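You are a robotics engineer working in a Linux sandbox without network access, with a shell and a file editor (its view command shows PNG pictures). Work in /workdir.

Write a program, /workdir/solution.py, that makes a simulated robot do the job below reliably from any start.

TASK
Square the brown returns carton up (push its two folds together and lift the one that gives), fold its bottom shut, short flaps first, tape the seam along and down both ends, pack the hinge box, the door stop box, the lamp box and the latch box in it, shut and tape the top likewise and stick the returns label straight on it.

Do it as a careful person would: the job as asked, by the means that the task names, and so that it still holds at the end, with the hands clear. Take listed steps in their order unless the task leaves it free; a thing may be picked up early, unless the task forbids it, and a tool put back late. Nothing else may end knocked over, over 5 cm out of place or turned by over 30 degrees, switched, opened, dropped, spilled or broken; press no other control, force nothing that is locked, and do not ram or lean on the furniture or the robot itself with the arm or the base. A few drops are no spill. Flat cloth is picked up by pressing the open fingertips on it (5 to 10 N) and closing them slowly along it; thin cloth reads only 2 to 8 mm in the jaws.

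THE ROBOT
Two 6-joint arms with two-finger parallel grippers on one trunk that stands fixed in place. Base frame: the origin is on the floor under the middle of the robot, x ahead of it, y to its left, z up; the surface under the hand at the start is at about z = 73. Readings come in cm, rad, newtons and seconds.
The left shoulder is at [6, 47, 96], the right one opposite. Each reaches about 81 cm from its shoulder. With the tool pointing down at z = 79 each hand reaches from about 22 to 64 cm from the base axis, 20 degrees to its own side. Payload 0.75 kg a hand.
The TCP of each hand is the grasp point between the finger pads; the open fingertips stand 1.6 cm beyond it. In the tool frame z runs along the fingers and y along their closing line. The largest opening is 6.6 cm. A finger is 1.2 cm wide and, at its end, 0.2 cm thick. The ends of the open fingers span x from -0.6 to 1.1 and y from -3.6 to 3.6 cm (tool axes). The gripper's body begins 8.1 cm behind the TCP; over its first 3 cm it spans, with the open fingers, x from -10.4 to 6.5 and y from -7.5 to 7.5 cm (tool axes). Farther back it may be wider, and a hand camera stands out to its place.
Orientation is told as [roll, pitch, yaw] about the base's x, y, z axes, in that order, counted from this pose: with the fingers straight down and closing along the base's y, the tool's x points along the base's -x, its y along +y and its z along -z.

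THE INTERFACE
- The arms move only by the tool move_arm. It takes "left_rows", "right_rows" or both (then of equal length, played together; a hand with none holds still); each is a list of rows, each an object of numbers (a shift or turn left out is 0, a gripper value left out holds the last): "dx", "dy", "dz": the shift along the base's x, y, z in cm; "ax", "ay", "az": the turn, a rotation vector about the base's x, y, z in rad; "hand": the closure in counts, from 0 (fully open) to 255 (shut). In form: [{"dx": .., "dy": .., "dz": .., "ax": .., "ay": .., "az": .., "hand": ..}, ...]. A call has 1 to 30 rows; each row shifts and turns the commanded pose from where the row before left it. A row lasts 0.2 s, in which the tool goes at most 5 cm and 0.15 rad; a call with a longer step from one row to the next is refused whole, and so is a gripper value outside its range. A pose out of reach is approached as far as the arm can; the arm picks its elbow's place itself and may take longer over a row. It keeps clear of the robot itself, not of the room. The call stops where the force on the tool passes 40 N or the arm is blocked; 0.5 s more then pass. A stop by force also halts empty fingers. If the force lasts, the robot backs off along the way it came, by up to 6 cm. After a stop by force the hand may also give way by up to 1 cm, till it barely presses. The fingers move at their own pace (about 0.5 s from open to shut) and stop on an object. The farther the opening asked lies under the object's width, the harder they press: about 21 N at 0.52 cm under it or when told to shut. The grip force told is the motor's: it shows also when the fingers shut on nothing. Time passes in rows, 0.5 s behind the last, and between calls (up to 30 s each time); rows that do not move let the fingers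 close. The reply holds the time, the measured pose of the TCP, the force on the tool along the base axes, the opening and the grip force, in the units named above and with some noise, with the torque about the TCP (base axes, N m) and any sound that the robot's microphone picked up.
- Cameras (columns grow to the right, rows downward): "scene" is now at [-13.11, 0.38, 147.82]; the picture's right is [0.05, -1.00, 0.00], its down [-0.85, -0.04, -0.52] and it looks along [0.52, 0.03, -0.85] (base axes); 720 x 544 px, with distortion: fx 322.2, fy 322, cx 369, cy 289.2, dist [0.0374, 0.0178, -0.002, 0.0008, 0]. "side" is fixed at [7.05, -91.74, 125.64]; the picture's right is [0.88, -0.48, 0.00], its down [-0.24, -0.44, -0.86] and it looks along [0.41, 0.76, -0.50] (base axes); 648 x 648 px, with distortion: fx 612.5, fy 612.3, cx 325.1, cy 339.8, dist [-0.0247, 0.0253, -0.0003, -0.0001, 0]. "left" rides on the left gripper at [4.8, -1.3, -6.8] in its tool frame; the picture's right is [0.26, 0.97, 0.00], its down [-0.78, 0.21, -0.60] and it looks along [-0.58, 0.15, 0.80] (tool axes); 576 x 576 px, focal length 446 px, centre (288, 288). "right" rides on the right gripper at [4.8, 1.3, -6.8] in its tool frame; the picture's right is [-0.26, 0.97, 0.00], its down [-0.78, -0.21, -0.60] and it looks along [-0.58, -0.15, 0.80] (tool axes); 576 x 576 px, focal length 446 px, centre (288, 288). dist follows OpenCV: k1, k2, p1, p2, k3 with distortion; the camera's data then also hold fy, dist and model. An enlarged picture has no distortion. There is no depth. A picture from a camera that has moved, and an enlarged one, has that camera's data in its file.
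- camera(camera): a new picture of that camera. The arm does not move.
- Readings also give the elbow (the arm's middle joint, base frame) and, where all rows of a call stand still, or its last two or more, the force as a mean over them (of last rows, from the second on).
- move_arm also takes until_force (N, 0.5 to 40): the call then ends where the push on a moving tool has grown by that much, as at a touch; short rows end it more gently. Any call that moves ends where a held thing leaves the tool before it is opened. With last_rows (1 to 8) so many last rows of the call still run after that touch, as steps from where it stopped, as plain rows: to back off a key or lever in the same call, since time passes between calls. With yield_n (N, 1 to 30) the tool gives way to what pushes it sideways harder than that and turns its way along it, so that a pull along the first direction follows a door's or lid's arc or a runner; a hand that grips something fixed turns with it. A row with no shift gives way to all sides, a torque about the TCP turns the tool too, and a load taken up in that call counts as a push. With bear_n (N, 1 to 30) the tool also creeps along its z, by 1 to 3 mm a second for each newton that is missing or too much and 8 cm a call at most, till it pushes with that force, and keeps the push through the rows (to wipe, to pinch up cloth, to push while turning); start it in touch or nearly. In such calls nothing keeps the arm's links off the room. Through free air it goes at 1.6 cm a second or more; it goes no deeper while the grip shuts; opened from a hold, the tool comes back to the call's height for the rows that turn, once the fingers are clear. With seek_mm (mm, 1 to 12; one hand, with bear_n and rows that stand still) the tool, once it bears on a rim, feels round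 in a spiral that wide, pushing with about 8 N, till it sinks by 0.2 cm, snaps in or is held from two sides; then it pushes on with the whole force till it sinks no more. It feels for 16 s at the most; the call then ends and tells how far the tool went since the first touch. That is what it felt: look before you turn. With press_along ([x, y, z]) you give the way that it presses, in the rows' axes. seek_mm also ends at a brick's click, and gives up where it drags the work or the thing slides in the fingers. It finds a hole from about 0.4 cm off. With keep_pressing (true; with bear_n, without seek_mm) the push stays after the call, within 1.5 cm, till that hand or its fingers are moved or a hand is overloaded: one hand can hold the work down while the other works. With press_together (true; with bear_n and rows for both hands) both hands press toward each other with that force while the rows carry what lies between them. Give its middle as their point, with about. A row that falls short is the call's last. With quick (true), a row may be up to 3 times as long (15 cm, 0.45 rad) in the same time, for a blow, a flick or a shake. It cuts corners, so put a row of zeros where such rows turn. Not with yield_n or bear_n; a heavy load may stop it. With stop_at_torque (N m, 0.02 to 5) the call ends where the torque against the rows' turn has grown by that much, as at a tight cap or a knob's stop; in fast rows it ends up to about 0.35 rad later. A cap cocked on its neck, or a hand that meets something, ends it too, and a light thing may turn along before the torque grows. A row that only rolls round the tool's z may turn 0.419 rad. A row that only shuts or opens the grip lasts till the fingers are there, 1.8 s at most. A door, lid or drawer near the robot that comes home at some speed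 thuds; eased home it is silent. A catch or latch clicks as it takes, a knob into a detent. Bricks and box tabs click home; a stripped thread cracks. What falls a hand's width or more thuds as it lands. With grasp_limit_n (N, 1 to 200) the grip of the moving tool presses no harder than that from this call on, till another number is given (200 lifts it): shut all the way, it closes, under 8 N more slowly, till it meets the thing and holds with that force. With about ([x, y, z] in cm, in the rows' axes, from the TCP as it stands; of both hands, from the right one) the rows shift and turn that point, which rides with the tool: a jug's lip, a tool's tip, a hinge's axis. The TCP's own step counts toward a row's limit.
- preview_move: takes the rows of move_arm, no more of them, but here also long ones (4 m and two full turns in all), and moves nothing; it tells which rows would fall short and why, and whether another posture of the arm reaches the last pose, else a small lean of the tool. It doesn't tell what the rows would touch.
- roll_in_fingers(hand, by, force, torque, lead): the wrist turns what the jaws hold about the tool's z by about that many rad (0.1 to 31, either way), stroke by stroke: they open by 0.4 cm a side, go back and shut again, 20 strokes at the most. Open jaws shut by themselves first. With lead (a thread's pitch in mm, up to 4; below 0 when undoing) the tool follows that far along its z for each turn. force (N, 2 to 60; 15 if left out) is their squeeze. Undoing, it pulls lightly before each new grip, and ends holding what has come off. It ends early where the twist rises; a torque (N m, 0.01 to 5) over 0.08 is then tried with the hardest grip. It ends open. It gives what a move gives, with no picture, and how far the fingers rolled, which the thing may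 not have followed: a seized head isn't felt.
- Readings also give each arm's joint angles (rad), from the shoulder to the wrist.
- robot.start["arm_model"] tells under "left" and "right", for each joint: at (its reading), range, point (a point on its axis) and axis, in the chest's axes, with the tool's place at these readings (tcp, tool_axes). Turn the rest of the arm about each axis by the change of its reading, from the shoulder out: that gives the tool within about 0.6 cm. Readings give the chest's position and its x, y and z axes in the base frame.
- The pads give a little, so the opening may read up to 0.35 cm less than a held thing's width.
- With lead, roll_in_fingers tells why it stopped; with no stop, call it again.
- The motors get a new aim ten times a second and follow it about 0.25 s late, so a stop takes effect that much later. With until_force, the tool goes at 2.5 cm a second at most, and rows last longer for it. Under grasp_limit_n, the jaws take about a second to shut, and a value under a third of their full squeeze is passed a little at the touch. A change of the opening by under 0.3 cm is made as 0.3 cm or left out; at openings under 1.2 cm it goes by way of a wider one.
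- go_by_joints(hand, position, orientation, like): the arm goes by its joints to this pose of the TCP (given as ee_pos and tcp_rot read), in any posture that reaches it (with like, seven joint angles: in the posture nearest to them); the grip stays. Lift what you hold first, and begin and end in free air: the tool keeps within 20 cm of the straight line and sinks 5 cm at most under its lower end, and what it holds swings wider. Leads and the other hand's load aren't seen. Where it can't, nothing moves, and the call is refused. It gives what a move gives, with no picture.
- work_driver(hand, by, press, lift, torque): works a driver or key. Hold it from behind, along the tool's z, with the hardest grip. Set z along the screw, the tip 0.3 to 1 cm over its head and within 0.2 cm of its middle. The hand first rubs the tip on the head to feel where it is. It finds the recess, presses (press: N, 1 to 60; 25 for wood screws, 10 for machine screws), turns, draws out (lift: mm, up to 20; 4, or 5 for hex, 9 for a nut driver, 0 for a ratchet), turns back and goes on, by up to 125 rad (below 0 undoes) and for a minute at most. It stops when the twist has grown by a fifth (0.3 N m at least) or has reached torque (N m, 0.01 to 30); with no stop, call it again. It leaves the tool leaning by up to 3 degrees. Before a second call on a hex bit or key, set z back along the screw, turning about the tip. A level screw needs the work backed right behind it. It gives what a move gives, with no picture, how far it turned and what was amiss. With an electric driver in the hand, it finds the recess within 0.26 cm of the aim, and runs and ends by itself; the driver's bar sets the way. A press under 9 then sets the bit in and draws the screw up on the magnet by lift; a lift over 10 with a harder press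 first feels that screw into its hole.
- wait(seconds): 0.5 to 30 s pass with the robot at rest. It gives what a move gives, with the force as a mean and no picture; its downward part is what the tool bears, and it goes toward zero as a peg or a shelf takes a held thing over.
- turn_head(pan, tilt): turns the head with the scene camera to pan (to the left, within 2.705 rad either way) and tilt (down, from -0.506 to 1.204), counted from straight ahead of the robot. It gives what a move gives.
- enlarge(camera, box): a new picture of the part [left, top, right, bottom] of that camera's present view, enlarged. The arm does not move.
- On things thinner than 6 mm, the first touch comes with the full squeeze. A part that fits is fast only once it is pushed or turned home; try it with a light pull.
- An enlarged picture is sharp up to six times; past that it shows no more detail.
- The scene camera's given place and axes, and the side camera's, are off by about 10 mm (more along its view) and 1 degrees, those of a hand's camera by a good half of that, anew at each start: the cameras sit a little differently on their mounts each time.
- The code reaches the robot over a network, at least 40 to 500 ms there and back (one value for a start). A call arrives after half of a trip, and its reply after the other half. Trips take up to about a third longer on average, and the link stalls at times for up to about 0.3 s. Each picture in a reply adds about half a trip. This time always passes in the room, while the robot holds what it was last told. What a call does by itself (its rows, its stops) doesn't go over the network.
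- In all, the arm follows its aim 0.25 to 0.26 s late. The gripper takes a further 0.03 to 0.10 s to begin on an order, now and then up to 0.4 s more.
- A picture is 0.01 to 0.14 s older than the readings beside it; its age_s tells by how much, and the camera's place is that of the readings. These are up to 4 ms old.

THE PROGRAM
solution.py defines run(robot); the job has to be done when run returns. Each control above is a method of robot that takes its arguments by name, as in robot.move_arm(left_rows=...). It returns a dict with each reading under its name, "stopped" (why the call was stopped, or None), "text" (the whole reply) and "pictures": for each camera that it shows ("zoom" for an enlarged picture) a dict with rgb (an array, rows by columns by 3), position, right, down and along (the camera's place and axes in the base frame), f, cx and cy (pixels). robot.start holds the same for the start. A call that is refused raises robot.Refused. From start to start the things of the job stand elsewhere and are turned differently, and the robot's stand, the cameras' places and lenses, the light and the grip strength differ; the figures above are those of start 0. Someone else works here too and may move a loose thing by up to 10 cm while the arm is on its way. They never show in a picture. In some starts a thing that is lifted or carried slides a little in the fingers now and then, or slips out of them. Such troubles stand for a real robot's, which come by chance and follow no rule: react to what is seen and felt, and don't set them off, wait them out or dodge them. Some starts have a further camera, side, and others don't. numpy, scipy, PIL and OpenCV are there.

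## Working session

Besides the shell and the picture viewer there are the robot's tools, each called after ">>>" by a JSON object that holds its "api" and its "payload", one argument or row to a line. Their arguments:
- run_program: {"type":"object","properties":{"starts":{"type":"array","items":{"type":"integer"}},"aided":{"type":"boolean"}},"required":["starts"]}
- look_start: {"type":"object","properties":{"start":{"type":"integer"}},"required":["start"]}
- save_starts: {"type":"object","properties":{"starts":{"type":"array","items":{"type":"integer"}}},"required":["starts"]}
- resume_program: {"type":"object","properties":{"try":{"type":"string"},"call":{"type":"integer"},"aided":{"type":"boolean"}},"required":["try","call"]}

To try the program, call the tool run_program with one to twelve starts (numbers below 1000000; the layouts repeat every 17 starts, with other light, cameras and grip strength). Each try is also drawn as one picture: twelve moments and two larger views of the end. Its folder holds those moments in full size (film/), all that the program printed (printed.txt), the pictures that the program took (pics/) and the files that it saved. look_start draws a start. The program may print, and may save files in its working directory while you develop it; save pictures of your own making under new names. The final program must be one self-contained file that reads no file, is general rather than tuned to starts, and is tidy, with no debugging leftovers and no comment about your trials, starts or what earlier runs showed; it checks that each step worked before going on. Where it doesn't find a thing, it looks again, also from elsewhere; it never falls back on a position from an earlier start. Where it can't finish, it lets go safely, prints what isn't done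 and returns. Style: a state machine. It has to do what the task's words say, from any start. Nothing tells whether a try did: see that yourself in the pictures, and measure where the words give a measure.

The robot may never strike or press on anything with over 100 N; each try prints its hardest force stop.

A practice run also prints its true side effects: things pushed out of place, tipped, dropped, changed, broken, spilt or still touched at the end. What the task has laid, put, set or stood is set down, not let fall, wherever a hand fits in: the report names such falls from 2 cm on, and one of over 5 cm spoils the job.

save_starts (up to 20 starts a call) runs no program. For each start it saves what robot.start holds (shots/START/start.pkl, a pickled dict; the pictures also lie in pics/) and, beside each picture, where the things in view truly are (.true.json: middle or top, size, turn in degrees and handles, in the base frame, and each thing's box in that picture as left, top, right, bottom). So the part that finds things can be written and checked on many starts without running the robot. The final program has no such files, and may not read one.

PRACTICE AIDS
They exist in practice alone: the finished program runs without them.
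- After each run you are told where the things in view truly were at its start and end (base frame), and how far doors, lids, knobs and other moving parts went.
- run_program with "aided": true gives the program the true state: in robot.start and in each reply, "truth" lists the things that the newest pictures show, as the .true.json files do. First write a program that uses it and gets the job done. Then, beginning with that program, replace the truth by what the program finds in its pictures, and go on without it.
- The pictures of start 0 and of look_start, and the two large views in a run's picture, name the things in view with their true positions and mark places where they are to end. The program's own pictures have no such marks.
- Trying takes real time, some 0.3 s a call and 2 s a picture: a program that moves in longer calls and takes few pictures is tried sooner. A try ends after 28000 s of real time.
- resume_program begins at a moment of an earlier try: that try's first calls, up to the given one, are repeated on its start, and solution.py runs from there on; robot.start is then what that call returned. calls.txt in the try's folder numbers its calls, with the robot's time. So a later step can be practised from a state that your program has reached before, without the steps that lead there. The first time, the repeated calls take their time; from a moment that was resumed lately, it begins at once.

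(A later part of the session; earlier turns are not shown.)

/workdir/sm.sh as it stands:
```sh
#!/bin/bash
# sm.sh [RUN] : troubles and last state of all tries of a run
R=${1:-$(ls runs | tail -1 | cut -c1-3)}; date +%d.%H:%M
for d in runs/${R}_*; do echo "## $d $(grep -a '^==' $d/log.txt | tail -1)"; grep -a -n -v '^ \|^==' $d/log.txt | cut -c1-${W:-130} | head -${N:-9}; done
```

>>> {"api": "run_program", "payload": {
  "starts": [11,4,5,7,9,10,12,13],
  "aided": true
}}

```text
start 11: the program ran to its end; ended at 1064 s after 804 calls; force stops 0; side effects: returns carton back bottom is still touched; returns carton front bottom is still touched; returns gun is still touched; picture: runs/096_start11/film.png
truly, at the start (base frame, cm): brown returns carton middle [41.1, -25.9, 73.2], turned -65.0 degrees; hinge box middle [36.5, 5.3, 74.9], turned 85.0 degrees; brown returns carton inside top [37.1, -27.7, 81.8], turned -65.0 degrees; door stop box middle [37.4, 15.5, 75.4], turned 85.0 degrees; lamp box middle [28.7, 6.0, 76.3], turned 85.0 degrees; latch box middle [29.4, 16.2, 75.1], turned 85.0 degrees; returns label middle [49.1, 4.7, 80.5], turned -69.0 degrees; spares tray middle [33.0, 10.9, 73.6], turned 85.0 degrees; label feeder middle [51.6, 5.6, 76.7], turned -69.0 degrees; brown returns carton left bottom flap middle [31.5, -26.4, 73.9], turned to 0.0 degrees (shut 90.0, open 0.0); brown returns carton left wall middle [39.7, -22.7, 73.9], turned to 2.0 degrees (shut 90.0, open 0.0); brown returns carton front bottom flap middle [32.6, -29.8, 73.2], turned to 0.0 degrees (shut 90.0, open 0.0); brown returns carton left top flap middle [47.8, -18.9, 73.9], turned to 0.0 degrees (shut 90.0, open 0.0); brown returns carton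 front top flap middle [49.7, -21.9, 73.2], turned to 0.0 degrees (shut 90.0, open 0.0); brown returns carton back bottom flap middle [39.7, -45.2, 74.2], turned to 0.0 degrees (shut 90.0, open 0.0); brown returns carton back wall middle [48.2, -41.3, 74.2], turned to 178.0 degrees (shut 90.0, open 0.0)
truly, at the end (base frame, cm): brown returns carton middle [27.3, -26.5, 86.6], turned -65.0 degrees; hinge box middle [36.5, 5.3, 74.9], turned 85.0 degrees; brown returns carton inside top [35.1, -22.9, 91.1], turned -65.0 degrees; door stop box middle [37.4, 15.5, 75.4], turned 85.0 degrees; lamp box middle [28.7, 6.0, 76.3], turned 85.0 degrees; latch box middle [29.4, 16.2, 75.1], turned 85.0 degrees; returns label middle [49.1, 4.7, 80.5], turned -69.0 degrees; brown returns carton left bottom flap middle [31.8, -15.4, 91.3], turned to 90.0 degrees (shut 90.0, open 0.0); brown returns carton left wall middle [29.8, -11.5, 86.6], turned to 92.0 degrees (shut 90.0, open 0.0); blue tape gun middle [39.9, -32.6, 105.6], turned 117.0 degrees; brown returns carton front bottom flap middle [31.2, -24.7, 91.7], turned to 90.3 degrees (shut 90.0, open 0.0); brown returns carton back bottom flap middle [38.8, -20.5, 91.7], turned to 90.3 degrees (shut 90.0, open 0.0); brown returns carton back wall middle [42.7, -18.6, 86.6], turned to 88.0 degrees (shut 90.0, open 0.0); brown returns carton left top flap middle [29.8, -11.5, 77.7], turned to -1.1 degrees (shut 90.0, open 0.0); brown returns carton right bottom flap middle [38.2, -29.8, 91.3], turned to 90.0 degrees (shut 90.0, open 0.0); brown returns carton front top flap middle [27.4, -26.5, 77.3], turned to 1.8 degrees (shut 90.0, open 0.0)
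truly, parts that move: brown returns carton left bottom flap turns from 90 (shut) to 0 (open) degrees: 0 at the start, -0.2 to 104.3 on the way, 90 at the end; brown returns carton left wall turns from 90 (shut) to 0 (open) degrees: 2 at the start, 2 to 135 on the way, 92 at the end; brown returns carton front bottom flap turns from 90 (shut) to 0 (open) degrees: 0 at the start, -1.1 to 90.3 on the way, 90.3 at the end; brown returns carton left top flap turns from 90 (shut) to 0 (open) degrees: 0 at the start, -1.4 to 0 on the way, -1.1 at the end; brown returns carton front top flap turns from 90 (shut) to 0 (open) degrees: 0 at the start, 0 to 5 on the way, 1.8 at the end; brown returns carton back bottom flap turns from 90 (shut) to 0 (open) degrees: 0 at the start, -11 to 90.3 on the way, 90.3 at the end; brown returns carton back wall turns from 90 (shut) to 0 (open) degrees: 178 at the start, 45 to 178 on the way, 88 at the end; brown returns carton right bottom flap turns from 90 (shut) to 0 (open) degrees: -0 at the start, -0 to 159.3 on the way, 90 at the end

start 4: the program ran to its end; ended at 1350 s after 885 calls; force stops 0; side effects: none; picture: runs/096_start4/film.png
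truly, at the start (base frame, cm): brown returns carton middle [46.1, -14.3, 73.2], turned -106.0 degrees; hinge box middle [29.7, 10.4, 74.9], turned 8.0 degrees; brown returns carton inside top [41.8, -13.1, 81.8], turned -106.0 degrees; door stop box middle [39.8, 11.8, 75.4], turned 8.0 degrees; lamp box middle [28.6, 18.1, 76.3], turned 8.0 degrees; latch box middle [38.7, 19.7, 75.1], turned 8.0 degrees; returns label middle [52.4, 7.9, 80.5], turned -78.0 degrees; spares tray middle [34.3, 15.1, 73.6], turned 8.0 degrees; brown returns carton back bottom flap middle [32.5, -28.1, 74.2], turned to 0.0 degrees (shut 90.0, open 0.0); brown returns carton back wall middle [41.5, -30.6, 74.2], turned to 178.0 degrees (shut 90.0, open 0.0); brown returns carton front bottom flap middle [37.1, -11.7, 73.2], turned to 0.0 degrees (shut 90.0, open 0.0); brown returns carton left bottom flap middle [38.4, -8.5, 73.9], turned to 0.0 degrees (shut 90.0, open 0.0); brown returns carton right bottom flap middle [31.9, -31.6, 73.5], turned to -0.0 degrees (shut 90.0, open 0.0); brown returns carton left wall middle [47.1, -10.9, 73.9], turned to 2.0 degrees (shut 90.0, open 0.0); brown returns carton right wall middle [40.6, -34.0, 73.5], turned to 2.0 degrees (shut 90.0, open 0.0); label feeder middle [55.0, 8.4, 76.7], turned -78.0 degrees
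truly, at the end (base frame, cm): brown returns carton middle [45.7, -17.4, 78.2], turned -57.0 degrees; hinge box middle [41.1, -20.6, 74.8], turned 120.0 degrees; brown returns carton inside top [38.5, -22.1, 73.8], turned -57.0 degrees; door stop box middle [37.7, -14.3, 75.7], turned -44.0 degrees; lamp box middle [31.5, -18.5, 76.6], turned -58.0 degrees; latch box middle [35.6, -24.3, 75.2], turned -57.0 degrees; returns label middle [34.7, -23.4, 83.5], turned -147.0 degrees; blue tape gun middle [44.9, -60.8, 75.9], turned -1.0 degrees; brown returns carton right top flap middle [42.7, -28.5, 82.8], turned to 92.2 degrees (shut 90.0, open 0.0); brown returns carton back top flap middle [34.5, -24.1, 83.3], turned to 90.2 degrees (shut 90.0, open 0.0); brown returns carton back wall middle [30.9, -26.4, 78.2], turned to 88.3 degrees (shut 90.0, open 0.0); brown returns carton right wall middle [44.9, -32.2, 78.2], turned to 91.7 degrees (shut 90.0, open 0.0); brown returns carton right bottom flap middle [42.7, -28.5, 73.5], turned to 89.7 degrees (shut 90.0, open 0.0); brown returns carton front top flap middle [42.1, -19.8, 83.3], turned to 90.2 degrees (shut 90.0, open 0.0); brown returns carton back bottom flap middle [34.5, -24.1, 73.2], turned to 90.0 degrees (shut 90.0, open 0.0); brown returns carton left top flap middle [33.9, -15.4, 82.9], turned to 89.9 degrees (shut 90.0, open 0.0)
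truly, parts that move: brown returns carton back bottom flap turns from 90 (shut) to 0 (open) degrees: 0 at the start, -27.7 to 90.3 on the way, 90 at the end; brown returns carton back wall turns from 90 (shut) to 0 (open) degrees: 178 at the start, 46.4 to 178 on the way, 88.3 at the end; brown returns carton front bottom flap turns from 90 (shut) to 0 (open) degrees: 0 at the start, -1.5 to 90.2 on the way, 90 at the end; brown returns carton left bottom flap turns from 90 (shut) to 0 (open) degrees: 0 at the start, 0 to 106.1 on the way, 89.7 at the end; brown returns carton right bottom flap turns from 90 (shut) to 0 (open) degrees: -0 at the start, -0.6 to 161.7 on the way, 89.7 at the end; brown returns carton left wall turns from 90 (shut) to 0 (open) degrees: 2 at the start, 2 to 133.6 on the way, 91.7 at the end; brown returns carton right wall turns from 90 (shut) to 0 (open) degrees: 2 at the start, 2 to 133.6 on the way, 91.7 at the end; brown returns carton back top flap turns from 90 (shut) to 0 (open) degrees: 0 at the start, -1.3 to 90.3 on the way, 90.2 at the end

start 5: the program ran to its end; ended at 1092 s after 722 calls; force stops 3, the hardest at 43 N; side effects: returns carton front top is still touched; returns gun is still touched; picture: runs/096_start5/film.png
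truly, at the start (base frame, cm): brown returns carton middle [46.9, -21.0, 73.2], turned -90.0 degrees; hinge box middle [36.1, 9.9, 74.9], turned 12.0 degrees; brown returns carton inside top [42.4, -21.0, 81.8], turned -90.0 degrees; door stop box middle [46.1, 12.0, 75.4], turned 12.0 degrees; lamp box middle [34.5, 17.5, 76.3], turned 12.0 degrees; latch box middle [44.5, 19.8, 75.1], turned 12.0 degrees; returns label middle [59.0, 9.5, 80.5], turned -65.0 degrees; brown returns carton left bottom flap middle [37.9, -17.6, 73.9], turned to 0.0 degrees (shut 90.0, open 0.0); brown returns carton front bottom flap middle [37.5, -21.1, 73.2], turned to 0.0 degrees (shut 90.0, open 0.0); brown returns carton left wall middle [46.9, -17.5, 73.9], turned to 2.0 degrees (shut 90.0, open 0.0); spares tray middle [40.4, 14.9, 73.6], turned 12.0 degrees; brown returns carton left top flap middle [55.9, -17.5, 73.9], turned to 0.0 degrees (shut 90.0, open 0.0); brown returns carton front top flap middle [56.3, -21.0, 73.2], turned to 0.0 degrees (shut 90.0, open 0.0); brown returns carton back bottom flap middle [37.6, -38.1, 74.2], turned to 0.0 degrees (shut 90.0, open 0.0); brown returns carton back wall middle [47.0, -38.0, 74.2], turned to 178.0 degrees (shut 90.0, open 0.0); label feeder middle [61.4, 10.6, 76.7], turned -65.0 degrees
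truly, at the end (base frame, cm): brown returns carton middle [46.5, -15.3, 88.9], turned -60.0 degrees; hinge box middle [41.9, -18.0, 85.6], turned -55.0 degrees; brown returns carton inside top [38.8, -19.2, 84.3], turned -60.0 degrees; door stop box middle [37.9, -12.4, 86.9], turned -60.0 degrees; lamp box middle [32.3, -15.4, 87.7], turned -56.0 degrees; latch box middle [35.9, -21.3, 85.7], turned 120.0 degrees; returns label middle [59.0, 9.5, 80.5], turned -65.0 degrees; brown returns carton left top flap middle [35.0, -13.0, 94.1], turned to 89.9 degrees (shut 90.0, open 0.0); blue tape gun middle [42.7, -33.0, 108.2], turned 123.0 degrees; brown returns carton left wall middle [32.8, -8.8, 89.8], turned to 91.8 degrees (shut 90.0, open 0.0); brown returns carton front top flap middle [42.9, -17.9, 93.9], turned to 90.2 degrees (shut 90.0, open 0.0); brown returns carton left bottom flap middle [34.7, -12.2, 84.8], turned to 89.7 degrees (shut 90.0, open 0.0); brown returns carton back top flap middle [35.0, -21.7, 93.8], turned to 90.2 degrees (shut 90.0, open 0.0); brown returns carton front bottom flap middle [42.6, -17.0, 83.8], turned to 90.0 degrees (shut 90.0, open 0.0); brown returns carton back bottom flap middle [34.8, -20.9, 83.7], turned to 90.0 degrees (shut 90.0, open 0.0); brown returns carton right top flap middle [42.9, -26.5, 92.8], turned to 89.9 degrees (shut 90.0, open 0.0)
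truly, parts that move: brown returns carton left bottom flap turns from 90 (shut) to 0 (open) degrees: 0 at the start, 0 to 106.9 on the way, 89.7 at the end; brown returns carton front bottom flap turns from 90 (shut) to 0 (open) degrees: 0 at the start, -1.6 to 90.3 on the way, 90 at the end; brown returns carton left wall turns from 90 (shut) to 0 (open) degrees: 2 at the start, 2 to 130.3 on the way, 91.8 at the end; brown returns carton left top flap turns from 90 (shut) to 0 (open) degrees: 0 at the start, -1.7 to 109.8 on the way, 89.9 at the end; brown returns carton front top flap turns from 90 (shut) to 0 (open) degrees: 0 at the start, -2.9 to 90.3 on the way, 90.2 at the end; brown returns carton back bottom flap turns from 90 (shut) to 0 (open) degrees: 0 at the start, -27.8 to 90.6 on the way, 90 at the end; brown returns carton back wall turns from 90 (shut) to 0 (open) degrees: 178 at the start, 49.7 to 178 on the way, 88.3 at the end; brown returns carton back top flap turns from 90 (shut) to 0 (open) degrees: 0 at the start, -1.5 to 90.3 on the way, 90.2 at the end

start 7: the program ran to its end; ended at 336 s after 204 calls; force stops 0; side effects: none; picture: runs/096_start7/film.png
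truly, at the start (base frame, cm): brown returns carton middle [45.1, -24.9, 73.2], turned -78.0 degrees; hinge box middle [42.0, 8.3, 74.9], turned 96.0 degrees; brown returns carton inside top [40.7, -25.8, 81.8], turned -78.0 degrees; door stop box middle [40.9, 18.4, 75.4], turned 96.0 degrees; lamp box middle [34.2, 7.4, 76.3], turned 96.0 degrees; latch box middle [32.9, 17.5, 75.1], turned 96.0 degrees; returns label middle [51.8, 9.9, 80.5], turned -83.0 degrees; spares tray middle [37.4, 13.0, 73.6], turned 96.0 degrees; label feeder middle [54.4, 10.2, 76.7], turned -83.0 degrees; brown returns carton front bottom flap middle [35.9, -26.8, 73.2], turned to 0.0 degrees (shut 90.0, open 0.0); brown returns carton left bottom flap middle [35.6, -23.3, 73.9], turned to 0.0 degrees (shut 90.0, open 0.0); brown returns carton back bottom flap middle [39.4, -43.5, 74.2], turned to 0.0 degrees (shut 90.0, open 0.0); brown returns carton left wall middle [44.4, -21.5, 73.9], turned to 2.0 degrees (shut 90.0, open 0.0); brown returns carton back wall middle [48.6, -41.5, 74.2], turned to 178.0 degrees (shut 90.0, open 0.0); brown returns carton right bottom flap middle [40.5, -46.8, 73.5], turned to -0.0 degrees (shut 90.0, open 0.0); brown returns carton left top flap middle [53.2, -19.6, 73.9], turned to 0.0 degrees (shut 90.0, open 0.0)
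truly, at the end (base frame, cm): brown returns carton middle [43.6, -21.5, 73.2], turned -86.0 degrees; hinge box middle [42.0, 8.3, 74.9], turned 96.0 degrees; brown returns carton inside top [39.1, -21.8, 81.8], turned -86.0 degrees; door stop box middle [40.9, 18.4, 75.4], turned 96.0 degrees; lamp box middle [34.2, 7.4, 76.3], turned 96.0 degrees; latch box middle [32.9, 17.5, 75.1], turned 96.0 degrees; returns label middle [51.8, 9.9, 80.5], turned -83.0 degrees; brown returns carton back bottom flap middle [35.4, -38.7, 77.3], turned to 0.0 degrees (shut 90.0, open 0.0); brown returns carton right bottom flap middle [36.0, -42.4, 75.1], turned to -0.0 degrees (shut 90.0, open 0.0); brown returns carton back wall middle [44.7, -38.0, 77.3], turned to 167.2 degrees (shut 90.0, open 0.0); brown returns carton right wall middle [45.0, -41.8, 75.1], turned to 12.8 degrees (shut 90.0, open 0.0); blue tape gun middle [47.6, -59.5, 75.9], turned -3.0 degrees; brown returns carton right top flap middle [54.0, -41.2, 75.1], turned to -0.0 degrees (shut 90.0, open 0.0); brown returns carton back top flap middle [54.1, -37.4, 77.3], turned to 0.0 degrees (shut 90.0, open 0.0); brown returns carton front bottom flap middle [34.2, -22.1, 73.2], turned to 0.0 degrees (shut 90.0, open 0.0); brown returns carton left bottom flap middle [34.4, -18.4, 75.4], turned to 0.0 degrees (shut 90.0, open 0.0)
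truly, parts that move: brown returns carton front bottom flap turns from 90 (shut) to 0 (open) degrees: 0 at the start, 0 to 0 on the way, 0 at the end; brown returns carton left bottom flap turns from 90 (shut) to 0 (open) degrees: 0 at the start, 0 to 0 on the way, 0 at the end; brown returns carton back bottom flap turns from 90 (shut) to 0 (open) degrees: 0 at the start, 0 to 0 on the way, 0 at the end; brown returns carton left wall turns from 90 (shut) to 0 (open) degrees: 2 at the start, 2 to 70.9 on the way, 12.8 at the end; brown returns carton back wall turns from 90 (shut) to 0 (open) degrees: 178 at the start, 109.1 to 178 on the way, 167.2 at the end; brown returns carton right bottom flap turns from 90 (shut) to 0 (open) degrees: -0 at the start, -0 to -0 on the way, -0 at the end; brown returns carton left top flap turns from 90 (shut) to 0 (open) degrees: 0 at the start, 0 to 0 on the way, 0 at the end; brown returns carton front top flap turns from 90 (shut) to 0 (open) degrees: 0 at the start, 0 to 0.2 on the way, 0.2 at the end

start 9: the program ran to its end; ended at 1202 s after 787 calls; force stops 0; side effects: none; picture: runs/096_start9/film.png
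truly, at the start (base frame, cm): hinge box middle [29.1, 18.1, 74.9], turned -69.0 degrees; brown returns carton inside top [38.6, -12.7, 81.8], turned -91.0 degrees; door stop box middle [32.9, 8.6, 75.4], turned -69.0 degrees; lamp box middle [36.4, 20.9, 76.3], turned -69.0 degrees; latch box middle [40.3, 11.5, 75.1], turned -69.0 degrees; returns label middle [52.4, 22.3, 80.5], turned -114.0 degrees; spares tray middle [34.7, 14.7, 73.6], turned -69.0 degrees; label feeder middle [54.7, 21.2, 76.7], turned -114.0 degrees; brown returns carton left bottom flap middle [34.2, -9.1, 73.9], turned to 0.0 degrees (shut 90.0, open 0.0); brown returns carton front bottom flap middle [33.7, -12.6, 73.2], turned to 0.0 degrees (shut 90.0, open 0.0); brown returns carton left wall middle [43.2, -9.3, 73.9], turned to 2.0 degrees (shut 90.0, open 0.0); brown returns carton back bottom flap middle [33.3, -29.6, 74.2], turned to 0.0 degrees (shut 90.0, open 0.0); brown returns carton right bottom flap middle [33.6, -33.1, 73.5], turned to -0.0 degrees (shut 90.0, open 0.0); brown returns carton back wall middle [42.7, -29.8, 74.2], turned to 178.0 degrees (shut 90.0, open 0.0); brown returns carton left top flap middle [52.2, -9.5, 73.9], turned to 0.0 degrees (shut 90.0, open 0.0); brown returns carton front top flap middle [52.5, -13.0, 73.2], turned to 0.0 degrees (shut 90.0, open 0.0)
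truly, at the end (base frame, cm): brown returns carton middle [45.9, -17.2, 78.2], turned -54.0 degrees; hinge box middle [41.8, -20.7, 75.0], turned 131.0 degrees; brown returns carton inside top [38.8, -22.3, 73.8], turned -54.0 degrees; door stop box middle [37.4, -15.2, 75.7], turned 132.0 degrees; lamp box middle [32.5, -18.6, 76.6], turned -52.0 degrees; latch box middle [36.9, -24.3, 75.2], turned -51.0 degrees; returns label middle [35.4, -24.3, 83.5], turned -144.0 degrees; blue tape gun middle [42.0, -51.2, 75.9], turned 13.0 degrees; brown returns carton right top flap middle [43.4, -28.3, 82.9], turned to 90.0 degrees (shut 90.0, open 0.0); brown returns carton back top flap middle [34.9, -24.3, 83.3], turned to 90.2 degrees (shut 90.0, open 0.0); brown returns carton back wall middle [31.4, -26.9, 78.2], turned to 87.9 degrees (shut 90.0, open 0.0); brown returns carton right wall middle [45.8, -31.9, 78.2], turned to 92.1 degrees (shut 90.0, open 0.0); brown returns carton right bottom flap middle [43.4, -28.3, 73.5], turned to 89.7 degrees (shut 90.0, open 0.0); brown returns carton front top flap middle [42.4, -19.7, 83.3], turned to 90.2 degrees (shut 90.0, open 0.0); brown returns carton back bottom flap middle [34.9, -24.3, 73.2], turned to 90.0 degrees (shut 90.0, open 0.0); brown returns carton left top flap middle [33.9, -15.7, 82.9], turned to 90.0 degrees (shut 90.0, open 0.0)
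truly, parts that move: brown returns carton left bottom flap turns from 90 (shut) to 0 (open) degrees: 0 at the start, 0 to 113.9 on the way, 89.7 at the end; brown returns carton front bottom flap turns from 90 (shut) to 0 (open) degrees: 0 at the start, -0.2 to 90.3 on the way, 90 at the end; brown returns carton left wall turns from 90 (shut) to 0 (open) degrees: 2 at the start, 2 to 135 on the way, 92.1 at the end; brown returns carton back bottom flap turns from 90 (shut) to 0 (open) degrees: 0 at the start, -14.8 to 90.3 on the way, 90 at the end; brown returns carton right bottom flap turns from 90 (shut) to 0 (open) degrees: -0 at the start, -0 to 165.1 on the way, 89.7 at the end; brown returns carton back wall turns from 90 (shut) to 0 (open) degrees: 178 at the start, 45 to 178 on the way, 87.9 at the end; brown returns carton left top flap turns from 90 (shut) to 0 (open) degrees: 0 at the start, -1.4 to 109.2 on the way, 90 at the end; brown returns carton front top flap turns from 90 (shut) to 0 (open) degrees: 0 at the start, -2.9 to 90.3 on the way, 90.2 at the end

start 10: the program ran to its end; ended at 1036 s after 783 calls; force stops 0; side effects: none; picture: runs/096_start10/film.png
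truly, at the start (base frame, cm): brown returns carton middle [46.4, -12.9, 73.2], turned -96.0 degrees; hinge box middle [42.6, 11.1, 74.9], turned 117.0 degrees; brown returns carton inside top [41.9, -12.4, 81.8], turned -96.0 degrees; door stop box middle [37.9, 20.2, 75.4], turned 117.0 degrees; lamp box middle [35.7, 7.5, 76.3], turned 117.0 degrees; latch box middle [30.8, 16.5, 75.1], turned 117.0 degrees; returns label middle [54.8, 13.7, 80.5], turned -86.0 degrees; spares tray middle [36.6, 13.9, 73.6], turned 117.0 degrees; label feeder middle [57.4, 13.8, 76.7], turned -86.0 degrees; brown returns carton left bottom flap middle [37.8, -8.4, 73.9], turned to 0.0 degrees (shut 90.0, open 0.0); brown returns carton front bottom flap middle [37.0, -11.9, 73.2], turned to 0.0 degrees (shut 90.0, open 0.0); brown returns carton left wall middle [46.7, -9.4, 73.9], turned to 2.0 degrees (shut 90.0, open 0.0); brown returns carton back bottom flap middle [35.3, -28.8, 74.2], turned to 0.0 degrees (shut 90.0, open 0.0); brown returns carton right bottom flap middle [35.3, -32.3, 73.5], turned to -0.0 degrees (shut 90.0, open 0.0); brown returns carton back wall middle [44.6, -29.8, 74.2], turned to 178.0 degrees (shut 90.0, open 0.0); brown returns carton left top flap middle [55.7, -10.3, 73.9], turned to 0.0 degrees (shut 90.0, open 0.0)
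truly, at the end (base frame, cm): brown returns carton middle [44.3, -18.3, 78.2], turned -56.0 degrees; hinge box middle [39.5, -21.5, 75.0], turned 128.0 degrees; brown returns carton inside top [37.1, -23.1, 73.8], turned -56.0 degrees; door stop box middle [36.8, -15.2, 75.7], turned 133.0 degrees; lamp box middle [29.9, -19.4, 76.6], turned 123.0 degrees; latch box middle [33.8, -25.4, 75.2], turned 125.0 degrees; returns label middle [33.4, -24.4, 83.5], turned -146.0 degrees; blue tape gun middle [45.4, -52.6, 75.9], turned 29.0 degrees; brown returns carton right top flap middle [41.5, -29.3, 82.9], turned to 89.9 degrees (shut 90.0, open 0.0); brown returns carton back top flap middle [33.1, -25.0, 83.3], turned to 90.2 degrees (shut 90.0, open 0.0); brown returns carton back wall middle [29.6, -27.5, 78.2], turned to 88.0 degrees (shut 90.0, open 0.0); brown returns carton right wall middle [43.7, -33.0, 78.2], turned to 92.0 degrees (shut 90.0, open 0.0); brown returns carton right bottom flap middle [41.5, -29.3, 73.5], turned to 89.7 degrees (shut 90.0, open 0.0); brown returns carton front top flap middle [40.7, -20.7, 83.3], turned to 90.2 degrees (shut 90.0, open 0.0); brown returns carton back bottom flap middle [33.1, -25.0, 73.2], turned to 90.0 degrees (shut 90.0, open 0.0); brown returns carton left top flap middle [32.4, -16.4, 82.9], turned to 89.9 degrees (shut 90.0, open 0.0)
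truly, parts that move: brown returns carton left bottom flap turns from 90 (shut) to 0 (open) degrees: 0 at the start, 0 to 105.4 on the way, 89.7 at the end; brown returns carton front bottom flap turns from 90 (shut) to 0 (open) degrees: 0 at the start, -0.2 to 90.3 on the way, 90 at the end; brown returns carton left wall turns from 90 (shut) to 0 (open) degrees: 2 at the start, 2 to 135 on the way, 92 at the end; brown returns carton back bottom flap turns from 90 (shut) to 0 (open) degrees: 0 at the start, -13.3 to 90.3 on the way, 90 at the end; brown returns carton right bottom flap turns from 90 (shut) to 0 (open) degrees: -0 at the start, -0 to 164.9 on the way, 89.7 at the end; brown returns carton back wall turns from 90 (shut) to 0 (open) degrees: 178 at the start, 45 to 178 on the way, 88 at the end; brown returns carton left top flap turns from 90 (shut) to 0 (open) degrees: 0 at the start, -1.4 to 104.6 on the way, 89.9 at the end; brown returns carton back top flap turns from 90 (shut) to 0 (open) degrees: 0 at the start, -2.4 to 90.3 on the way, 90.2 at the end

start 12: the program ran to its end; ended at 1068 s after 737 calls; force stops 0; side effects: returns carton back bottom is still touched; returns carton front bottom is still touched; picture: runs/096_start12/film.png
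truly, at the start (base frame, cm): brown returns carton middle [45.7, -17.2, 73.2], turned -96.0 degrees; hinge box middle [32.2, 16.0, 74.9], turned -99.0 degrees; brown returns carton inside top [41.3, -16.7, 81.8], turned -96.0 degrees; door stop box middle [30.6, 5.9, 75.4], turned -99.0 degrees; lamp box middle [39.9, 14.8, 76.3], turned -99.0 degrees; latch box middle [38.5, 4.7, 75.1], turned -99.0 degrees; returns label middle [54.4, 10.2, 80.5], turned -107.0 degrees; spares tray middle [35.3, 10.3, 73.6], turned -99.0 degrees; label feeder middle [56.9, 9.4, 76.7], turned -107.0 degrees; brown returns carton left bottom flap middle [37.2, -12.7, 73.9], turned to 0.0 degrees (shut 90.0, open 0.0); brown returns carton back bottom flap middle [34.6, -33.0, 74.2], turned to 0.0 degrees (shut 90.0, open 0.0); brown returns carton left wall middle [46.1, -13.7, 73.9], turned to 2.0 degrees (shut 90.0, open 0.0); brown returns carton front bottom flap middle [36.4, -16.2, 73.2], turned to 0.0 degrees (shut 90.0, open 0.0); brown returns carton back wall middle [43.9, -34.1, 74.2], turned to 178.0 degrees (shut 90.0, open 0.0); brown returns carton left top flap middle [55.1, -14.7, 73.9], turned to 0.0 degrees (shut 90.0, open 0.0); brown returns carton back top flap middle [53.2, -35.1, 74.2], turned to 0.0 degrees (shut 90.0, open 0.0)
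truly, at the end (base frame, cm): brown returns carton middle [30.8, -26.8, 86.6], turned -48.0 degrees; hinge box middle [32.2, 16.0, 74.9], turned -99.0 degrees; brown returns carton inside top [37.2, -21.0, 91.1], turned -48.0 degrees; door stop box middle [30.6, 5.9, 75.4], turned -99.0 degrees; lamp box middle [39.9, 14.8, 76.3], turned -99.0 degrees; latch box middle [38.5, 4.7, 75.1], turned -99.0 degrees; returns label middle [54.4, 10.2, 80.5], turned -107.0 degrees; brown returns carton left bottom flap middle [32.0, -14.8, 91.3], turned to 90.0 degrees (shut 90.0, open 0.0); brown returns carton left wall middle [29.0, -11.7, 86.6], turned to 91.8 degrees (shut 90.0, open 0.0); brown returns carton back bottom flap middle [40.1, -17.7, 91.7], turned to 90.3 degrees (shut 90.0, open 0.0); brown returns carton front bottom flap middle [34.0, -23.9, 91.7], turned to 90.3 degrees (shut 90.0, open 0.0); brown returns carton back wall middle [43.4, -14.8, 86.6], turned to 88.2 degrees (shut 90.0, open 0.0); brown returns carton left top flap middle [28.9, -11.6, 77.7], turned to -1.0 degrees (shut 90.0, open 0.0); brown returns carton front top flap middle [30.8, -26.7, 77.3], turned to 1.0 degrees (shut 90.0, open 0.0); brown returns carton back top flap middle [43.3, -14.9, 77.3], turned to 1.5 degrees (shut 90.0, open 0.0); brown returns carton right top flap middle [45.1, -29.9, 77.7], turned to 0.7 degrees (shut 90.0, open 0.0)
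truly, parts that move: brown returns carton left bottom flap turns from 90 (shut) to 0 (open) degrees: 0 at the start, -0.2 to 108.3 on the way, 90 at the end; brown returns carton back bottom flap turns from 90 (shut) to 0 (open) degrees: 0 at the start, -14.5 to 90.4 on the way, 90.3 at the end; brown returns carton left wall turns from 90 (shut) to 0 (open) degrees: 2 at the start, 2 to 135 on the way, 91.8 at the end; brown returns carton front bottom flap turns from 90 (shut) to 0 (open) degrees: 0 at the start, -0.3 to 90.3 on the way, 90.3 at the end; brown returns carton back wall turns from 90 (shut) to 0 (open) degrees: 178 at the start, 45 to 178 on the way, 88.2 at the end; brown returns carton left top flap turns from 90 (shut) to 0 (open) degrees: 0 at the start, -1.8 to 0 on the way, -1 at the end; brown returns carton back top flap turns from 90 (shut) to 0 (open) degrees: 0 at the start, -1.2 to 5.6 on the way, 1.5 at the end; brown returns carton front top flap turns from 90 (shut) to 0 (open) degrees: 0 at the start, 0 to 5.3 on the way, 1 at the end

start 13: the program ran to its end; ended at 1755 s after 1136 calls; force stops 0; side effects: none; picture: runs/096_start13/film.png
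truly, at the start (base frame, cm): brown returns carton middle [50.0, -15.8, 73.2], turned -107.0 degrees; hinge box middle [43.9, 16.2, 74.9], turned 90.0 degrees; brown returns carton inside top [45.7, -14.5, 81.8], turned -107.0 degrees; door stop box middle [43.8, 26.4, 75.4], turned 90.0 degrees; lamp box middle [36.1, 16.2, 76.3], turned 90.0 degrees; latch box middle [35.8, 26.4, 75.1], turned 90.0 degrees; returns label middle [57.8, 10.4, 80.5], turned -75.0 degrees; spares tray middle [39.9, 21.4, 73.6], turned 90.0 degrees; brown returns carton left bottom flap middle [42.4, -9.8, 73.9], turned to 0.0 degrees (shut 90.0, open 0.0); brown returns carton front bottom flap middle [41.0, -13.1, 73.2], turned to 0.0 degrees (shut 90.0, open 0.0); label feeder middle [60.3, 11.1, 76.7], turned -75.0 degrees; brown returns carton left wall middle [51.0, -12.4, 73.9], turned to 2.0 degrees (shut 90.0, open 0.0); brown returns carton back bottom flap middle [36.0, -29.3, 74.2], turned to 0.0 degrees (shut 90.0, open 0.0); brown returns carton right bottom flap middle [35.4, -32.8, 73.5], turned to -0.0 degrees (shut 90.0, open 0.0); brown returns carton back wall middle [45.0, -32.0, 74.2], turned to 178.0 degrees (shut 90.0, open 0.0); brown returns carton left top flap middle [59.6, -15.1, 73.9], turned to 0.0 degrees (shut 90.0, open 0.0)
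truly, at the end (base frame, cm): brown returns carton middle [45.2, -16.7, 78.2], turned -57.0 degrees; hinge box middle [41.0, -19.9, 74.8], turned 123.0 degrees; brown returns carton inside top [38.0, -21.5, 73.8], turned -57.0 degrees; door stop box middle [36.7, -14.9, 75.7], turned -52.0 degrees; lamp box middle [32.0, -18.1, 76.6], turned -54.0 degrees; latch box middle [35.7, -23.9, 75.2], turned -55.0 degrees; returns label middle [34.2, -23.1, 83.5], turned -147.0 degrees; blue tape gun middle [48.3, -55.3, 75.9], turned 24.0 degrees; brown returns carton right top flap middle [42.3, -28.1, 82.9], turned to 90.0 degrees (shut 90.0, open 0.0); brown returns carton back top flap middle [34.3, -23.9, 83.3], turned to 90.3 degrees (shut 90.0, open 0.0); brown returns carton back wall middle [30.7, -26.3, 78.2], turned to 90.2 degrees (shut 90.0, open 0.0); brown returns carton right wall middle [44.6, -31.7, 78.2], turned to 89.8 degrees (shut 90.0, open 0.0); brown returns carton right bottom flap middle [42.3, -28.1, 73.5], turned to 89.7 degrees (shut 90.0, open 0.0); brown returns carton back bottom flap middle [34.3, -23.9, 73.2], turned to 90.0 degrees (shut 90.0, open 0.0); brown returns carton front top flap middle [41.6, -19.1, 83.3], turned to 90.2 degrees (shut 90.0, open 0.0); spares tray middle [39.8, 21.4, 73.6], turned 90.0 degrees
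truly, parts that move: brown returns carton left bottom flap turns from 90 (shut) to 0 (open) degrees: 0 at the start, -0.1 to 107.6 on the way, 89.7 at the end; brown returns carton front bottom flap turns from 90 (shut) to 0 (open) degrees: 0 at the start, -1.2 to 90.3 on the way, 90 at the end; brown returns carton left wall turns from 90 (shut) to 0 (open) degrees: 2 at the start, 2 to 134.4 on the way, 89.8 at the end; brown returns carton back bottom flap turns from 90 (shut) to 0 (open) degrees: 0 at the start, -28.5 to 90.3 on the way, 90 at the end; brown returns carton right bottom flap turns from 90 (shut) to 0 (open) degrees: -0 at the start, -0 to 159.4 on the way, 89.7 at the end; brown returns carton back wall turns from 90 (shut) to 0 (open) degrees: 178 at the start, 45.7 to 178 on the way, 90.2 at the end; brown returns carton left top flap turns from 90 (shut) to 0 (open) degrees: 0 at the start, -1.9 to 101.2 on the way, 90 at the end; brown returns carton front top flap turns from 90 (shut) to 0 (open) degrees: 0 at the start, -4.3 to 90.4 on the way, 90.2 at the end
```

```bash
cd /workdir && ./sm.sh; grep -a calibrated runs/096*/log.txt | cut -c1-200; awk 'NR%4==0' /tmp/mem.txt
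```

```text
30.10:15
## runs/096_start10 == press_label n=744 t=1000.5
122:fold_short_flaps: the right flap does not give
## runs/096_start11 == recover n=804 t=1063.5
15:open_up: the carton has not opened
71:tape_left_end: the right arm can't follow its way
89:tape_left_end: the right arm can't follow its way
107:tape_left_end: the right arm can't follow its way
125:tape_left_end: the right arm can't follow its way
143:tape_left_end: the right arm can't follow its way
162:tape_left_end: the right arm can't follow its way
180:tape_left_end: the right arm can't follow its way
198:tape_left_end: the right arm can't follow its way
## runs/096_start12 == recover n=737 t=1068.2
52:tape_left_end: the right arm can't follow its way
70:tape_left_end: the right arm can't follow its way
88:tape_left_end: the right arm can't follow its way
113:tape_left_end: the right arm can't reach [ 24.   4. 110.]
131:tape_left_end: the right arm can't follow its way
145:fetch_gun: a move ended early: stopped in row 9 (right hand): the held thing left the tool; the commanded pose is now the meas
170:return_gun: a move ended early: stopped in row 19 (right hand): the held thing left the tool; the commanded pose is now the me
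179:fetch_gun: the right arm has no free way to [19.  2. 83.]
188:fetch_gun: the right arm has no free way to [19.  2. 83.]
## runs/096_start13 == press_label n=1103 t=1720.2
60:tape_right_end: the tape has not caught on the wall
71:tape_right_end: the tape has not caught on the wall
82:tape_right_end: the tape has not caught on the wall
93:tape_right_end: the tape has not caught on the wall
104:tape_right_end: the tape has not caught on the wall
115:tape_right_end: the tape has not caught on the wall
## runs/096_start4 == press_label n=848 t=1308.8
12:open_up: the carton has not opened
20:open_up: the carton has not opened
28:open_up: the carton has not opened
## runs/096_start5 == recover n=722 t=1087.2
85:hand_over: a move ended early: stopped in row 1 (left hand): the force on the tool passed its limit at 43 N (the readings are f
106:hand_over: a move ended early: stopped in row 1 (left hand): the force on the tool passed its limit at 40 N (the readings are 
159:tape_left_end: the left arm has no free way to [ 27.  50. 101.]
162:recover: the left arm has no free way to [ 27.  50. 101.]
164:recover: the left arm has no free way to [ 27.  50. 101.]
166:recover: the left arm has no free way to [ 27.  50. 101.]
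168:recover: the left arm has no free way to [ 27.  50. 101.]
170:recover: the left arm has no free way to [ 27.  50. 101.]
172:recover: the left arm has no free way to [ 27.  50. 101.]
## runs/096_start7 == push_out n=204 t=335.4
## runs/096_start9 == press_label n=746 t=1157.7
20:square_up: a move ended early: out of reach
runs/096_start10/log.txt:    calibrated 5 s [-1.5 -0.3 -0.1  2.2  2.1  2.6] [-0.3 -0.2  0.1  3.  -2.6 -1.1] [ 0.  -0.3 -0.1] [-0.8 -0.6 -1.2]
runs/096_start11/log.txt:    calibrated 5 s [-1.5  0.2 -0.   0.8  3.7 -1.9] [ 0.9 -0.1  0.4  0.9 -3.1 -0.4] [ 0.4  0.1 -0.2] [ 0.3 -1.3 -1.3]
runs/096_start12/log.txt:    calibrated 5 s [-0.1  0.3 -0.2 -1.   0.5  2.8] [ 1.3  0.2 -0.2 -2.1 -1.9  1.2] [0.2 0.1 1. ] [-0.2  1.  -0.8]
runs/096_start13/log.txt:    calibrated 4 s [ 0.8  0.3 -0.4 -1.4 -0.3 -1.8] [-0.7 -0.  -0.1  0.7  1.3  0.6] [-0.6  0.6 -2.1] [0.8 2.  0.4]
runs/096_start4/log.txt:    calibrated 4 s [-0.7 -0.1 -0.3  1.3  1.2  1.3] [-1.6 -0.4  0.4  4.9 -1.  -1. ] [-0.3  0.7  1.2] [ 1.1 -1.7  0.2]
runs/096_start5/log.txt:    calibrated 5 s [ 0.8  0.5  0.  -5.3  3.5  6. ] [ 0.6  0.  -0.1  0.9 -0.4 -0.2] [-0.5  0.1 -0.9] [ 0.1 -0.8 -0.3]
runs/096_start7/log.txt:    calibrated 5 s [-1.2 -0.1 -0.2  2.5  0.3 -2.4] [ 0.4 -0.1  0.2 -0.4 -2.4  0.1] [0.2 1.2 2.4] [-0.4 -0.2 -1.2]
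runs/096_start9/log.txt:    calibrated 4 s [ 1.3  0.2 -0.2 -1.  -3.   2.3] [-1.6 -0.4  0.3  2.1  1.5 -0.5] [-1.4 -0.2  1.6] [-0.5  0.5  1.7]
09:34:34 1252 34 0.16 0.45 0.31 2/163 13639
09:35:35 1570 34 0.38 0.45 0.31 1/166 13679
09:36:35 1468 34 0.50 0.47 0.33 2/168 13717
09:37:35 1461 34 0.22 0.40 0.31 2/168 13753
09:38:35 1456 34 0.13 0.34 0.29 2/168 13790
09:39:35 1455 34 0.20 0.32 0.29 2/168 13826
09:40:35 1332 30 0.11 0.27 0.27 2/164 13872
09:41:35 1320 30 0.23 0.28 0.27 2/162 13908
09:42:35 1318 30 0.22 0.26 0.27 3/162 13944
09:43:35 1329 30 0.13 0.23 0.25 1/162 13981
```

```bash
cd /workdir
f(){ echo "## $1"; sed -n "$2p" runs/096_start$1/log.txt | cut -c1-${3:-118} | sed 's/    carton//; s/| .* up/up/'; }; f 7 8,24; f 4 8,30; f 11 60,74; f 12 '43,53' ; f 12 '139,172' 150
```

```text
## 7
 n=80 (42.3,-30.5) yaw -85 roll 90 th 2.0 N0 F0 L0 R-0 up 0.0
 n=83 (42.4,-30.5) yaw -85 roll 90 th 2.0 N0 F0 L0 R-0 up 0.1
== drag_flat n=89 t=126.4
 n=90 (39.6,-31.2) yaw -90 roll 90 th 2.0 N0 F0 L0 R-0 up 0.0
== open_up n=90 t=126.4
 n=97 (39.6,-31.2) yaw -90 roll 90 th 2.0 N0 F0 L0 R-0 up 0.0
 n=120 (40.7,-30.1) yaw -87 roll 90 th 14.5 N0 F0 L0 R-0 up -0.0
== push_out n=120 t=179.4
 n=126 (43.9,-29.8) yaw -86 roll 90 th 13.0 N0 F0 L0 R-0 up 0.0
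== push_out n=126 t=191.1
 n=132 (44.1,-29.8) yaw -86 roll 90 th 12.9 N0 F0 L0 R-0 up 0.0
== push_out n=132 t=202.2
 n=138 (44.1,-29.8) yaw -86 roll 90 th 12.9 N0 F0 L0 R-0 up -0.0
== push_out n=138 t=213.2
 n=144 (44.1,-29.8) yaw -86 roll 90 th 12.9 N0 F0 L0 R-0 up -0.0
== push_out n=144 t=224.2
 n=150 (44.1,-29.8) yaw -86 roll 90 th 12.9 N0 F0 L0 R-0 up -0.0
## 4
 n=88 (39.6,-25.2) yaw -93 roll 90 th 2.0 N0 F0 L0 R-0 up 0.0
== open_up n=88 t=107.8
 n=95 (39.6,-25.2) yaw -93 roll 90 th 2.0 N0 F0 L0 R-0 up 0.0
 n=116 (40.0,-24.5) yaw -93 roll 90 th 2.0 N0 F0 L0 R-0 up 0.0
open_up: the carton has not opened
== recover n=116 t=152.2
 n=125 (40.0,-24.5) yaw -93 roll 90 th 2.0 N0 F0 L0 R-0 up 0.0
== drag_flat n=125 t=152.2
 n=126 (40.0,-24.5) yaw -93 roll 90 th 2.0 N0 F0 L0 R-0 up 0.0
== open_up n=126 t=152.2
 n=133 (40.0,-24.5) yaw -93 roll 90 th 2.0 N0 F0 L0 R-0 up 0.0
 n=154 (40.4,-23.9) yaw -93 roll 90 th 2.0 N0 F0 L0 R-0 up 0.0
open_up: the carton has not opened
== recover n=154 t=200.3
 n=163 (40.4,-23.9) yaw -93 roll 90 th 2.0 N0 F0 L0 R-0 up 0.0
== drag_flat n=163 t=200.3
 n=164 (40.4,-23.9) yaw -93 roll 90 th 2.0 N0 F0 L0 R-0 up 0.0
== open_up n=164 t=200.3
 n=171 (40.3,-23.9) yaw -93 roll 90 th 2.0 N0 F0 L0 R-0 up 0.0
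 n=193 (41.0,-22.9) yaw -92 roll 90 th 2.0 N0 F0 L0 R-0 up 0.0
open_up: the carton has not opened
== recover n=193 t=250.3
 n=202 (41.0,-22.9) yaw -92 roll 90 th 2.0 N0 F0 L0 R-0 up 0.0
## 11
== check_long_flaps n=306 t=381.3
 n=307 (34.8,-22.7) yaw -65 roll -0 th 92.1 N90 F90 L90 R90 up 0.1
== fetch_gun n=307 t=381.3
== tape_right_end n=321 t=399.0
 n=323 (34.8,-22.7) yaw -65 roll -0 th 92.1 N90 F90 L90 R90 up 0.1
   ! 330 414.4 ['heard: rip']
   ! 332 419.5 ['heard: rip']
   ! 337 425.4 ['heard: rip']
   ! 339 427.4 ['heard: rip']
 n=341 (34.8,-22.7) yaw -65 roll 0 th 92.1 N90 F90 L90 R90 up 0.1
== tape_left_end n=341 t=427.4
tape_left_end: the right arm can't follow its way
== recover n=341 t=427.4
   ! 342 433.7 ['heard: snap']
 n=366 (35.0,-22.6) yaw -65 roll 0 th 92.1 N90 F90 L90 R90 up 0.1
## 12
== fetch_gun n=230 t=317.5
== tape_right_end n=241 t=334.2
 n=243 (35.4,-22.4) yaw -63 roll 0 th 91.9 N90 F89 L90 R90 up 0.1
   ! 253 354.7 ['heard: rip, rip']
   ! 258 363.4 ['heard: snap, rip']
   ! 260 366.3 ['heard: rip']
   ! 262 368.5 ['heard: rip']
 n=264 (35.3,-22.4) yaw -63 roll 0 th 91.9 N90 F90 L90 R90 up 0.1
== tape_left_end n=264 t=368.5
tape_left_end: the right arm can't follow its way
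== recover n=264 t=368.5
## 12
 n=579 (38.2,-22.4) yaw -53 roll 0 th 91.9 N90 F90 L90 R90 up 0.1
 n=583 (38.2,-22.4) yaw -53 roll 0 th 91.9 N90 F90 L90 R90 up 0.1
== check_long_flaps n=586 t=856.8
 n=587 (38.2,-22.4) yaw -53 roll -0 th 91.9 N90 F90 L90 R90 up 0.1
== fetch_gun n=587 t=856.8
   ! 597 869.0 ['stopped in row 9 (right hand): the held thing left the tool; the commanded pose is now the measured one']
fetch_gun: a move ended early: stopped in row 9 (right hand): the held thing left the tool; the commanded pose is now the measured one
== recover n=597 t=869.0
 n=612 (38.2,-22.4) yaw -53 roll 0 th 91.9 N90 F90 L90 R90 up 0.1
== hold_long_flaps n=612 t=888.9
 n=613 (38.2,-22.4) yaw -53 roll 0 th 91.9 N90 F90 L90 R90 up 0.1
 n=617 (38.2,-22.4) yaw -53 roll 0 th 91.9 N90 F90 L90 R90 up 0.1
== check_long_flaps n=621 t=902.3
 n=622 (38.2,-22.4) yaw -53 roll -0 th 91.9 N90 F90 L90 R90 up 0.1
== fetch_gun n=622 t=902.3
== tape_right_end n=633 t=918.5
 n=635 (38.2,-22.4) yaw -53 roll 0 th 91.9 N90 F90 L90 R90 up 0.1
   ! 645 938.9 ['heard: rip']
   ! 650 947.5 ['heard: snap, rip']
   ! 652 950.3 ['heard: rip']
   ! 654 952.5 ['heard: rip']
 n=656 (38.2,-22.4) yaw -53 roll 0 th 91.8 N90 F90 L90 R90 up 0.1
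== tape_left_end n=656 t=952.5
 n=665 (38.1,-22.4) yaw -53 roll -0 th 91.8 N90 F90 L90 R90 up 0.1
   ! 669 970.2 ['heard: rip, rip']
   ! 671 973.5 ['heard: rip']
   ! 673 976.7 ['heard: rip']
   ! 681 989.2 ['heard: rip']
   ! 683 998.5 ['heard: snap']
== return_gun n=687 t=1006.3
   ! 688 1011.9 ['heard: thud', 'stopped in row 19 (right hand): the held thing left the tool; the commanded pose is now the measured one']
return_gun: a move ended early: stopped in row 19 (right hand): the held thing left the tool; the commanded pose is now the measured one
== recover n=688 t=1011.9
 n=699 (37.1,-20.8) yaw -48 roll -0 th 91.8 N90 F90 L90 R90 up 0.1
```

```bash
cd /workdir && f(){ echo "## $1"; sed -n "$2p" runs/096_start$1/log.txt | cut -c1-${3:-118} | sed 's/    carton//; s/| .* up/up/'; }; f 13 '50,72'; f 13 '112,128'; f 5 '79,90' 160; f 5 '146,160'; f 10 '117,124' 160; f 9 17,24
```

```text
## 13
   ! 244 341.9 ['stopped in row 1 (right hand): the held thing left the tool; the commanded pose is now the measured o
== fold_far_flap n=246 t=344.6
 n=250 (38.7,-21.3) yaw -55 roll 0 th 89.6 N-1 F-8 L102 R89 up 0.1
 n=257 (37.2,-22.6) yaw -62 roll -0 th 92.1 N-0 F90 L90 R90 up 0.1
== fold_near_flap n=257 t=358.8
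== check_long_flaps n=273 t=377.1
 n=274 (36.9,-22.7) yaw -63 roll -0 th 92.1 N90 F90 L90 R90 up 0.0
== fetch_gun n=274 t=377.1
== tape_right_end n=285 t=394.6
 n=288 (36.9,-22.7) yaw -63 roll -0 th 92.1 N90 F90 L90 R90 up 0.1
tape_right_end: the tape has not caught on the wall
== recover n=296 t=414.8
 n=320 (37.3,-21.0) yaw -58 roll -0 th 89.9 N53 F53 L88 R88 up 0.1
== hold_long_flaps n=320 t=457.0
 n=321 (37.3,-21.0) yaw -58 roll -0 th 89.9 N53 F53 L88 R88 up 0.1
 n=325 (37.3,-21.0) yaw -58 roll -0 th 89.9 N53 F53 L88 R88 up 0.1
== check_long_flaps n=329 t=470.3
 n=330 (37.4,-21.0) yaw -58 roll 0 th 89.8 N90 F90 L90 R90 up 0.1
== fetch_gun n=330 t=470.3
== tape_right_end n=341 t=486.8
 n=344 (37.4,-21.0) yaw -58 roll 0 th 89.8 N90 F90 L90 R90 up 0.1
tape_right_end: the tape has not caught on the wall
== recover n=352 t=507.2
## 13
== fetch_gun n=550 t=830.6
== tape_right_end n=561 t=846.8
 n=563 (38.0,-17.9) yaw -46 roll -0 th 89.9 N90 F90 L90 R90 up 0.1
tape_right_end: the tape has not caught on the wall
== recover n=571 t=865.8
 n=595 (38.0,-17.5) yaw -44 roll 0 th 89.9 N52 F53 L88 R89 up 0.1
== hold_long_flaps n=595 t=907.0
 n=596 (38.0,-17.5) yaw -44 roll 0 th 89.9 N52 F53 L88 R89 up 0.1
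 n=601 (38.0,-17.5) yaw -44 roll 0 th 89.8 N52 F53 L88 R89 up 0.1
== hold_long_flaps n=606 t=929.1
 n=607 (42.2,-19.5) yaw -58 roll 0 th 89.9 N52 F53 L88 R88 up 0.1
 n=611 (42.2,-19.5) yaw -58 roll -0 th 89.8 N52 F53 L88 R88 up 0.1
== check_long_flaps n=614 t=938.6
 n=615 (42.2,-19.5) yaw -58 roll 0 th 89.8 N90 F90 L90 R90 up 0.1
== hold_long_flaps n=616 t=940.9
 n=617 (42.2,-19.5) yaw -58 roll 0 th 89.8 N52 F53 L88 R89 up 0.1
 n=623 (42.2,-19.5) yaw -58 roll 0 th 89.8 N52 F53 L88 R89 up 0.1
## 5
== stow n=369 t=562.9
 n=381 (37.0,-28.9) yaw -56 roll -0 th 88.2 N1 F-2 L-1 R0 up 0.0
== pack n=391 t=603.3
 n=392 (37.0,-28.9) yaw -56 roll -0 th 88.2 N0 F-1 L-1 R0 up 0.0
== hand_over n=393 t=603.3
   ! 402 615.4 ['stopped in row 1 (left hand): the force on the tool passed its limit at 43 N (the readings are from after the stop); the commanded pose is now 
hand_over: a move ended early: stopped in row 1 (left hand): the force on the tool passed its limit at 43 N (the readings are from after the stop); the commande
== recover n=402 t=615.4
 n=415 (37.0,-28.9) yaw -56 roll 0 th 88.2 N0 F-1 L-1 R0 up 0.0
== pack n=415 t=628.2
 n=416 (37.0,-28.9) yaw -56 roll 0 th 88.2 N0 F-1 L-1 R0 up 0.0
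== hand_over n=417 t=628.2
## 5
   ! 662 1016.5 ['heard: rip']
   ! 667 1025.6 ['heard: rip']
   ! 669 1028.5 ['heard: rip']
   ! 671 1030.8 ['heard: rip']
 n=673 (37.6,-24.1) yaw -60 roll 0 th 88.3 N90 F90 L90 R90 up 0.0
== tape_left_end n=673 t=1030.8
 n=682 (37.6,-24.1) yaw -60 roll -0 th 88.3 N90 F90 L90 R90 up -0.0
   ! 686 1048.6 ['heard: rip, rip']
   ! 688 1051.8 ['heard: rip']
   ! 690 1055.0 ['heard: rip']
   ! 695 1063.8 ['heard: rip']
   ! 696 1066.3 ['heard: rip, snap, rip']
   ! 697 1073.1 ['heard: rip, snap']
tape_left_end: the left arm has no free way to [ 27.  50. 101.]
== recover n=702 t=1077.0
## 10
 n=545 (38.3,-23.0) yaw -54 roll -0 th 88.0 N-1 F-1 L-1 R0 up 0.0
== fold_short_flaps n=547 t=745.0
 n=548 (38.4,-23.0) yaw -55 roll 0 th 88.0 N-1 F-1 L-1 R0 up 0.0
 n=552 (38.4,-23.0) yaw -54 roll 0 th 88.0 N-1 F-1 L-1 R0 up 0.0
   ! 556 756.5 ["stopped in row 14 (right hand): the force on the tool changed by as much as was asked; the commanded pose now lies on the row's line, as far al
fold_short_flaps: the right flap does not give
== recover n=556 t=756.5
 n=564 (38.4,-23.0) yaw -54 roll 0 th 88.0 N-1 F-1 L-1 R3 up 0.0
## 9
== pinch_far_flap n=123 t=162.3
== square_up n=124 t=163.4
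   ! 131 174.2 ["left hand out of reach, approached as far as the arm can: row 9 (row 9: the arm can't take that pose 
square_up: a move ended early: out of reach
== recover n=131 t=174.2
   ! 134 187.2 ["left hand out of reach, approached as far as the arm can: row 10 (row 10: the arm can't take that pos
 n=148 (38.8,-19.5) yaw -33 roll 0 th 31.7 N0 F0 L0 R0 up 0.1
== fold_short_flaps n=148 t=195.9
```

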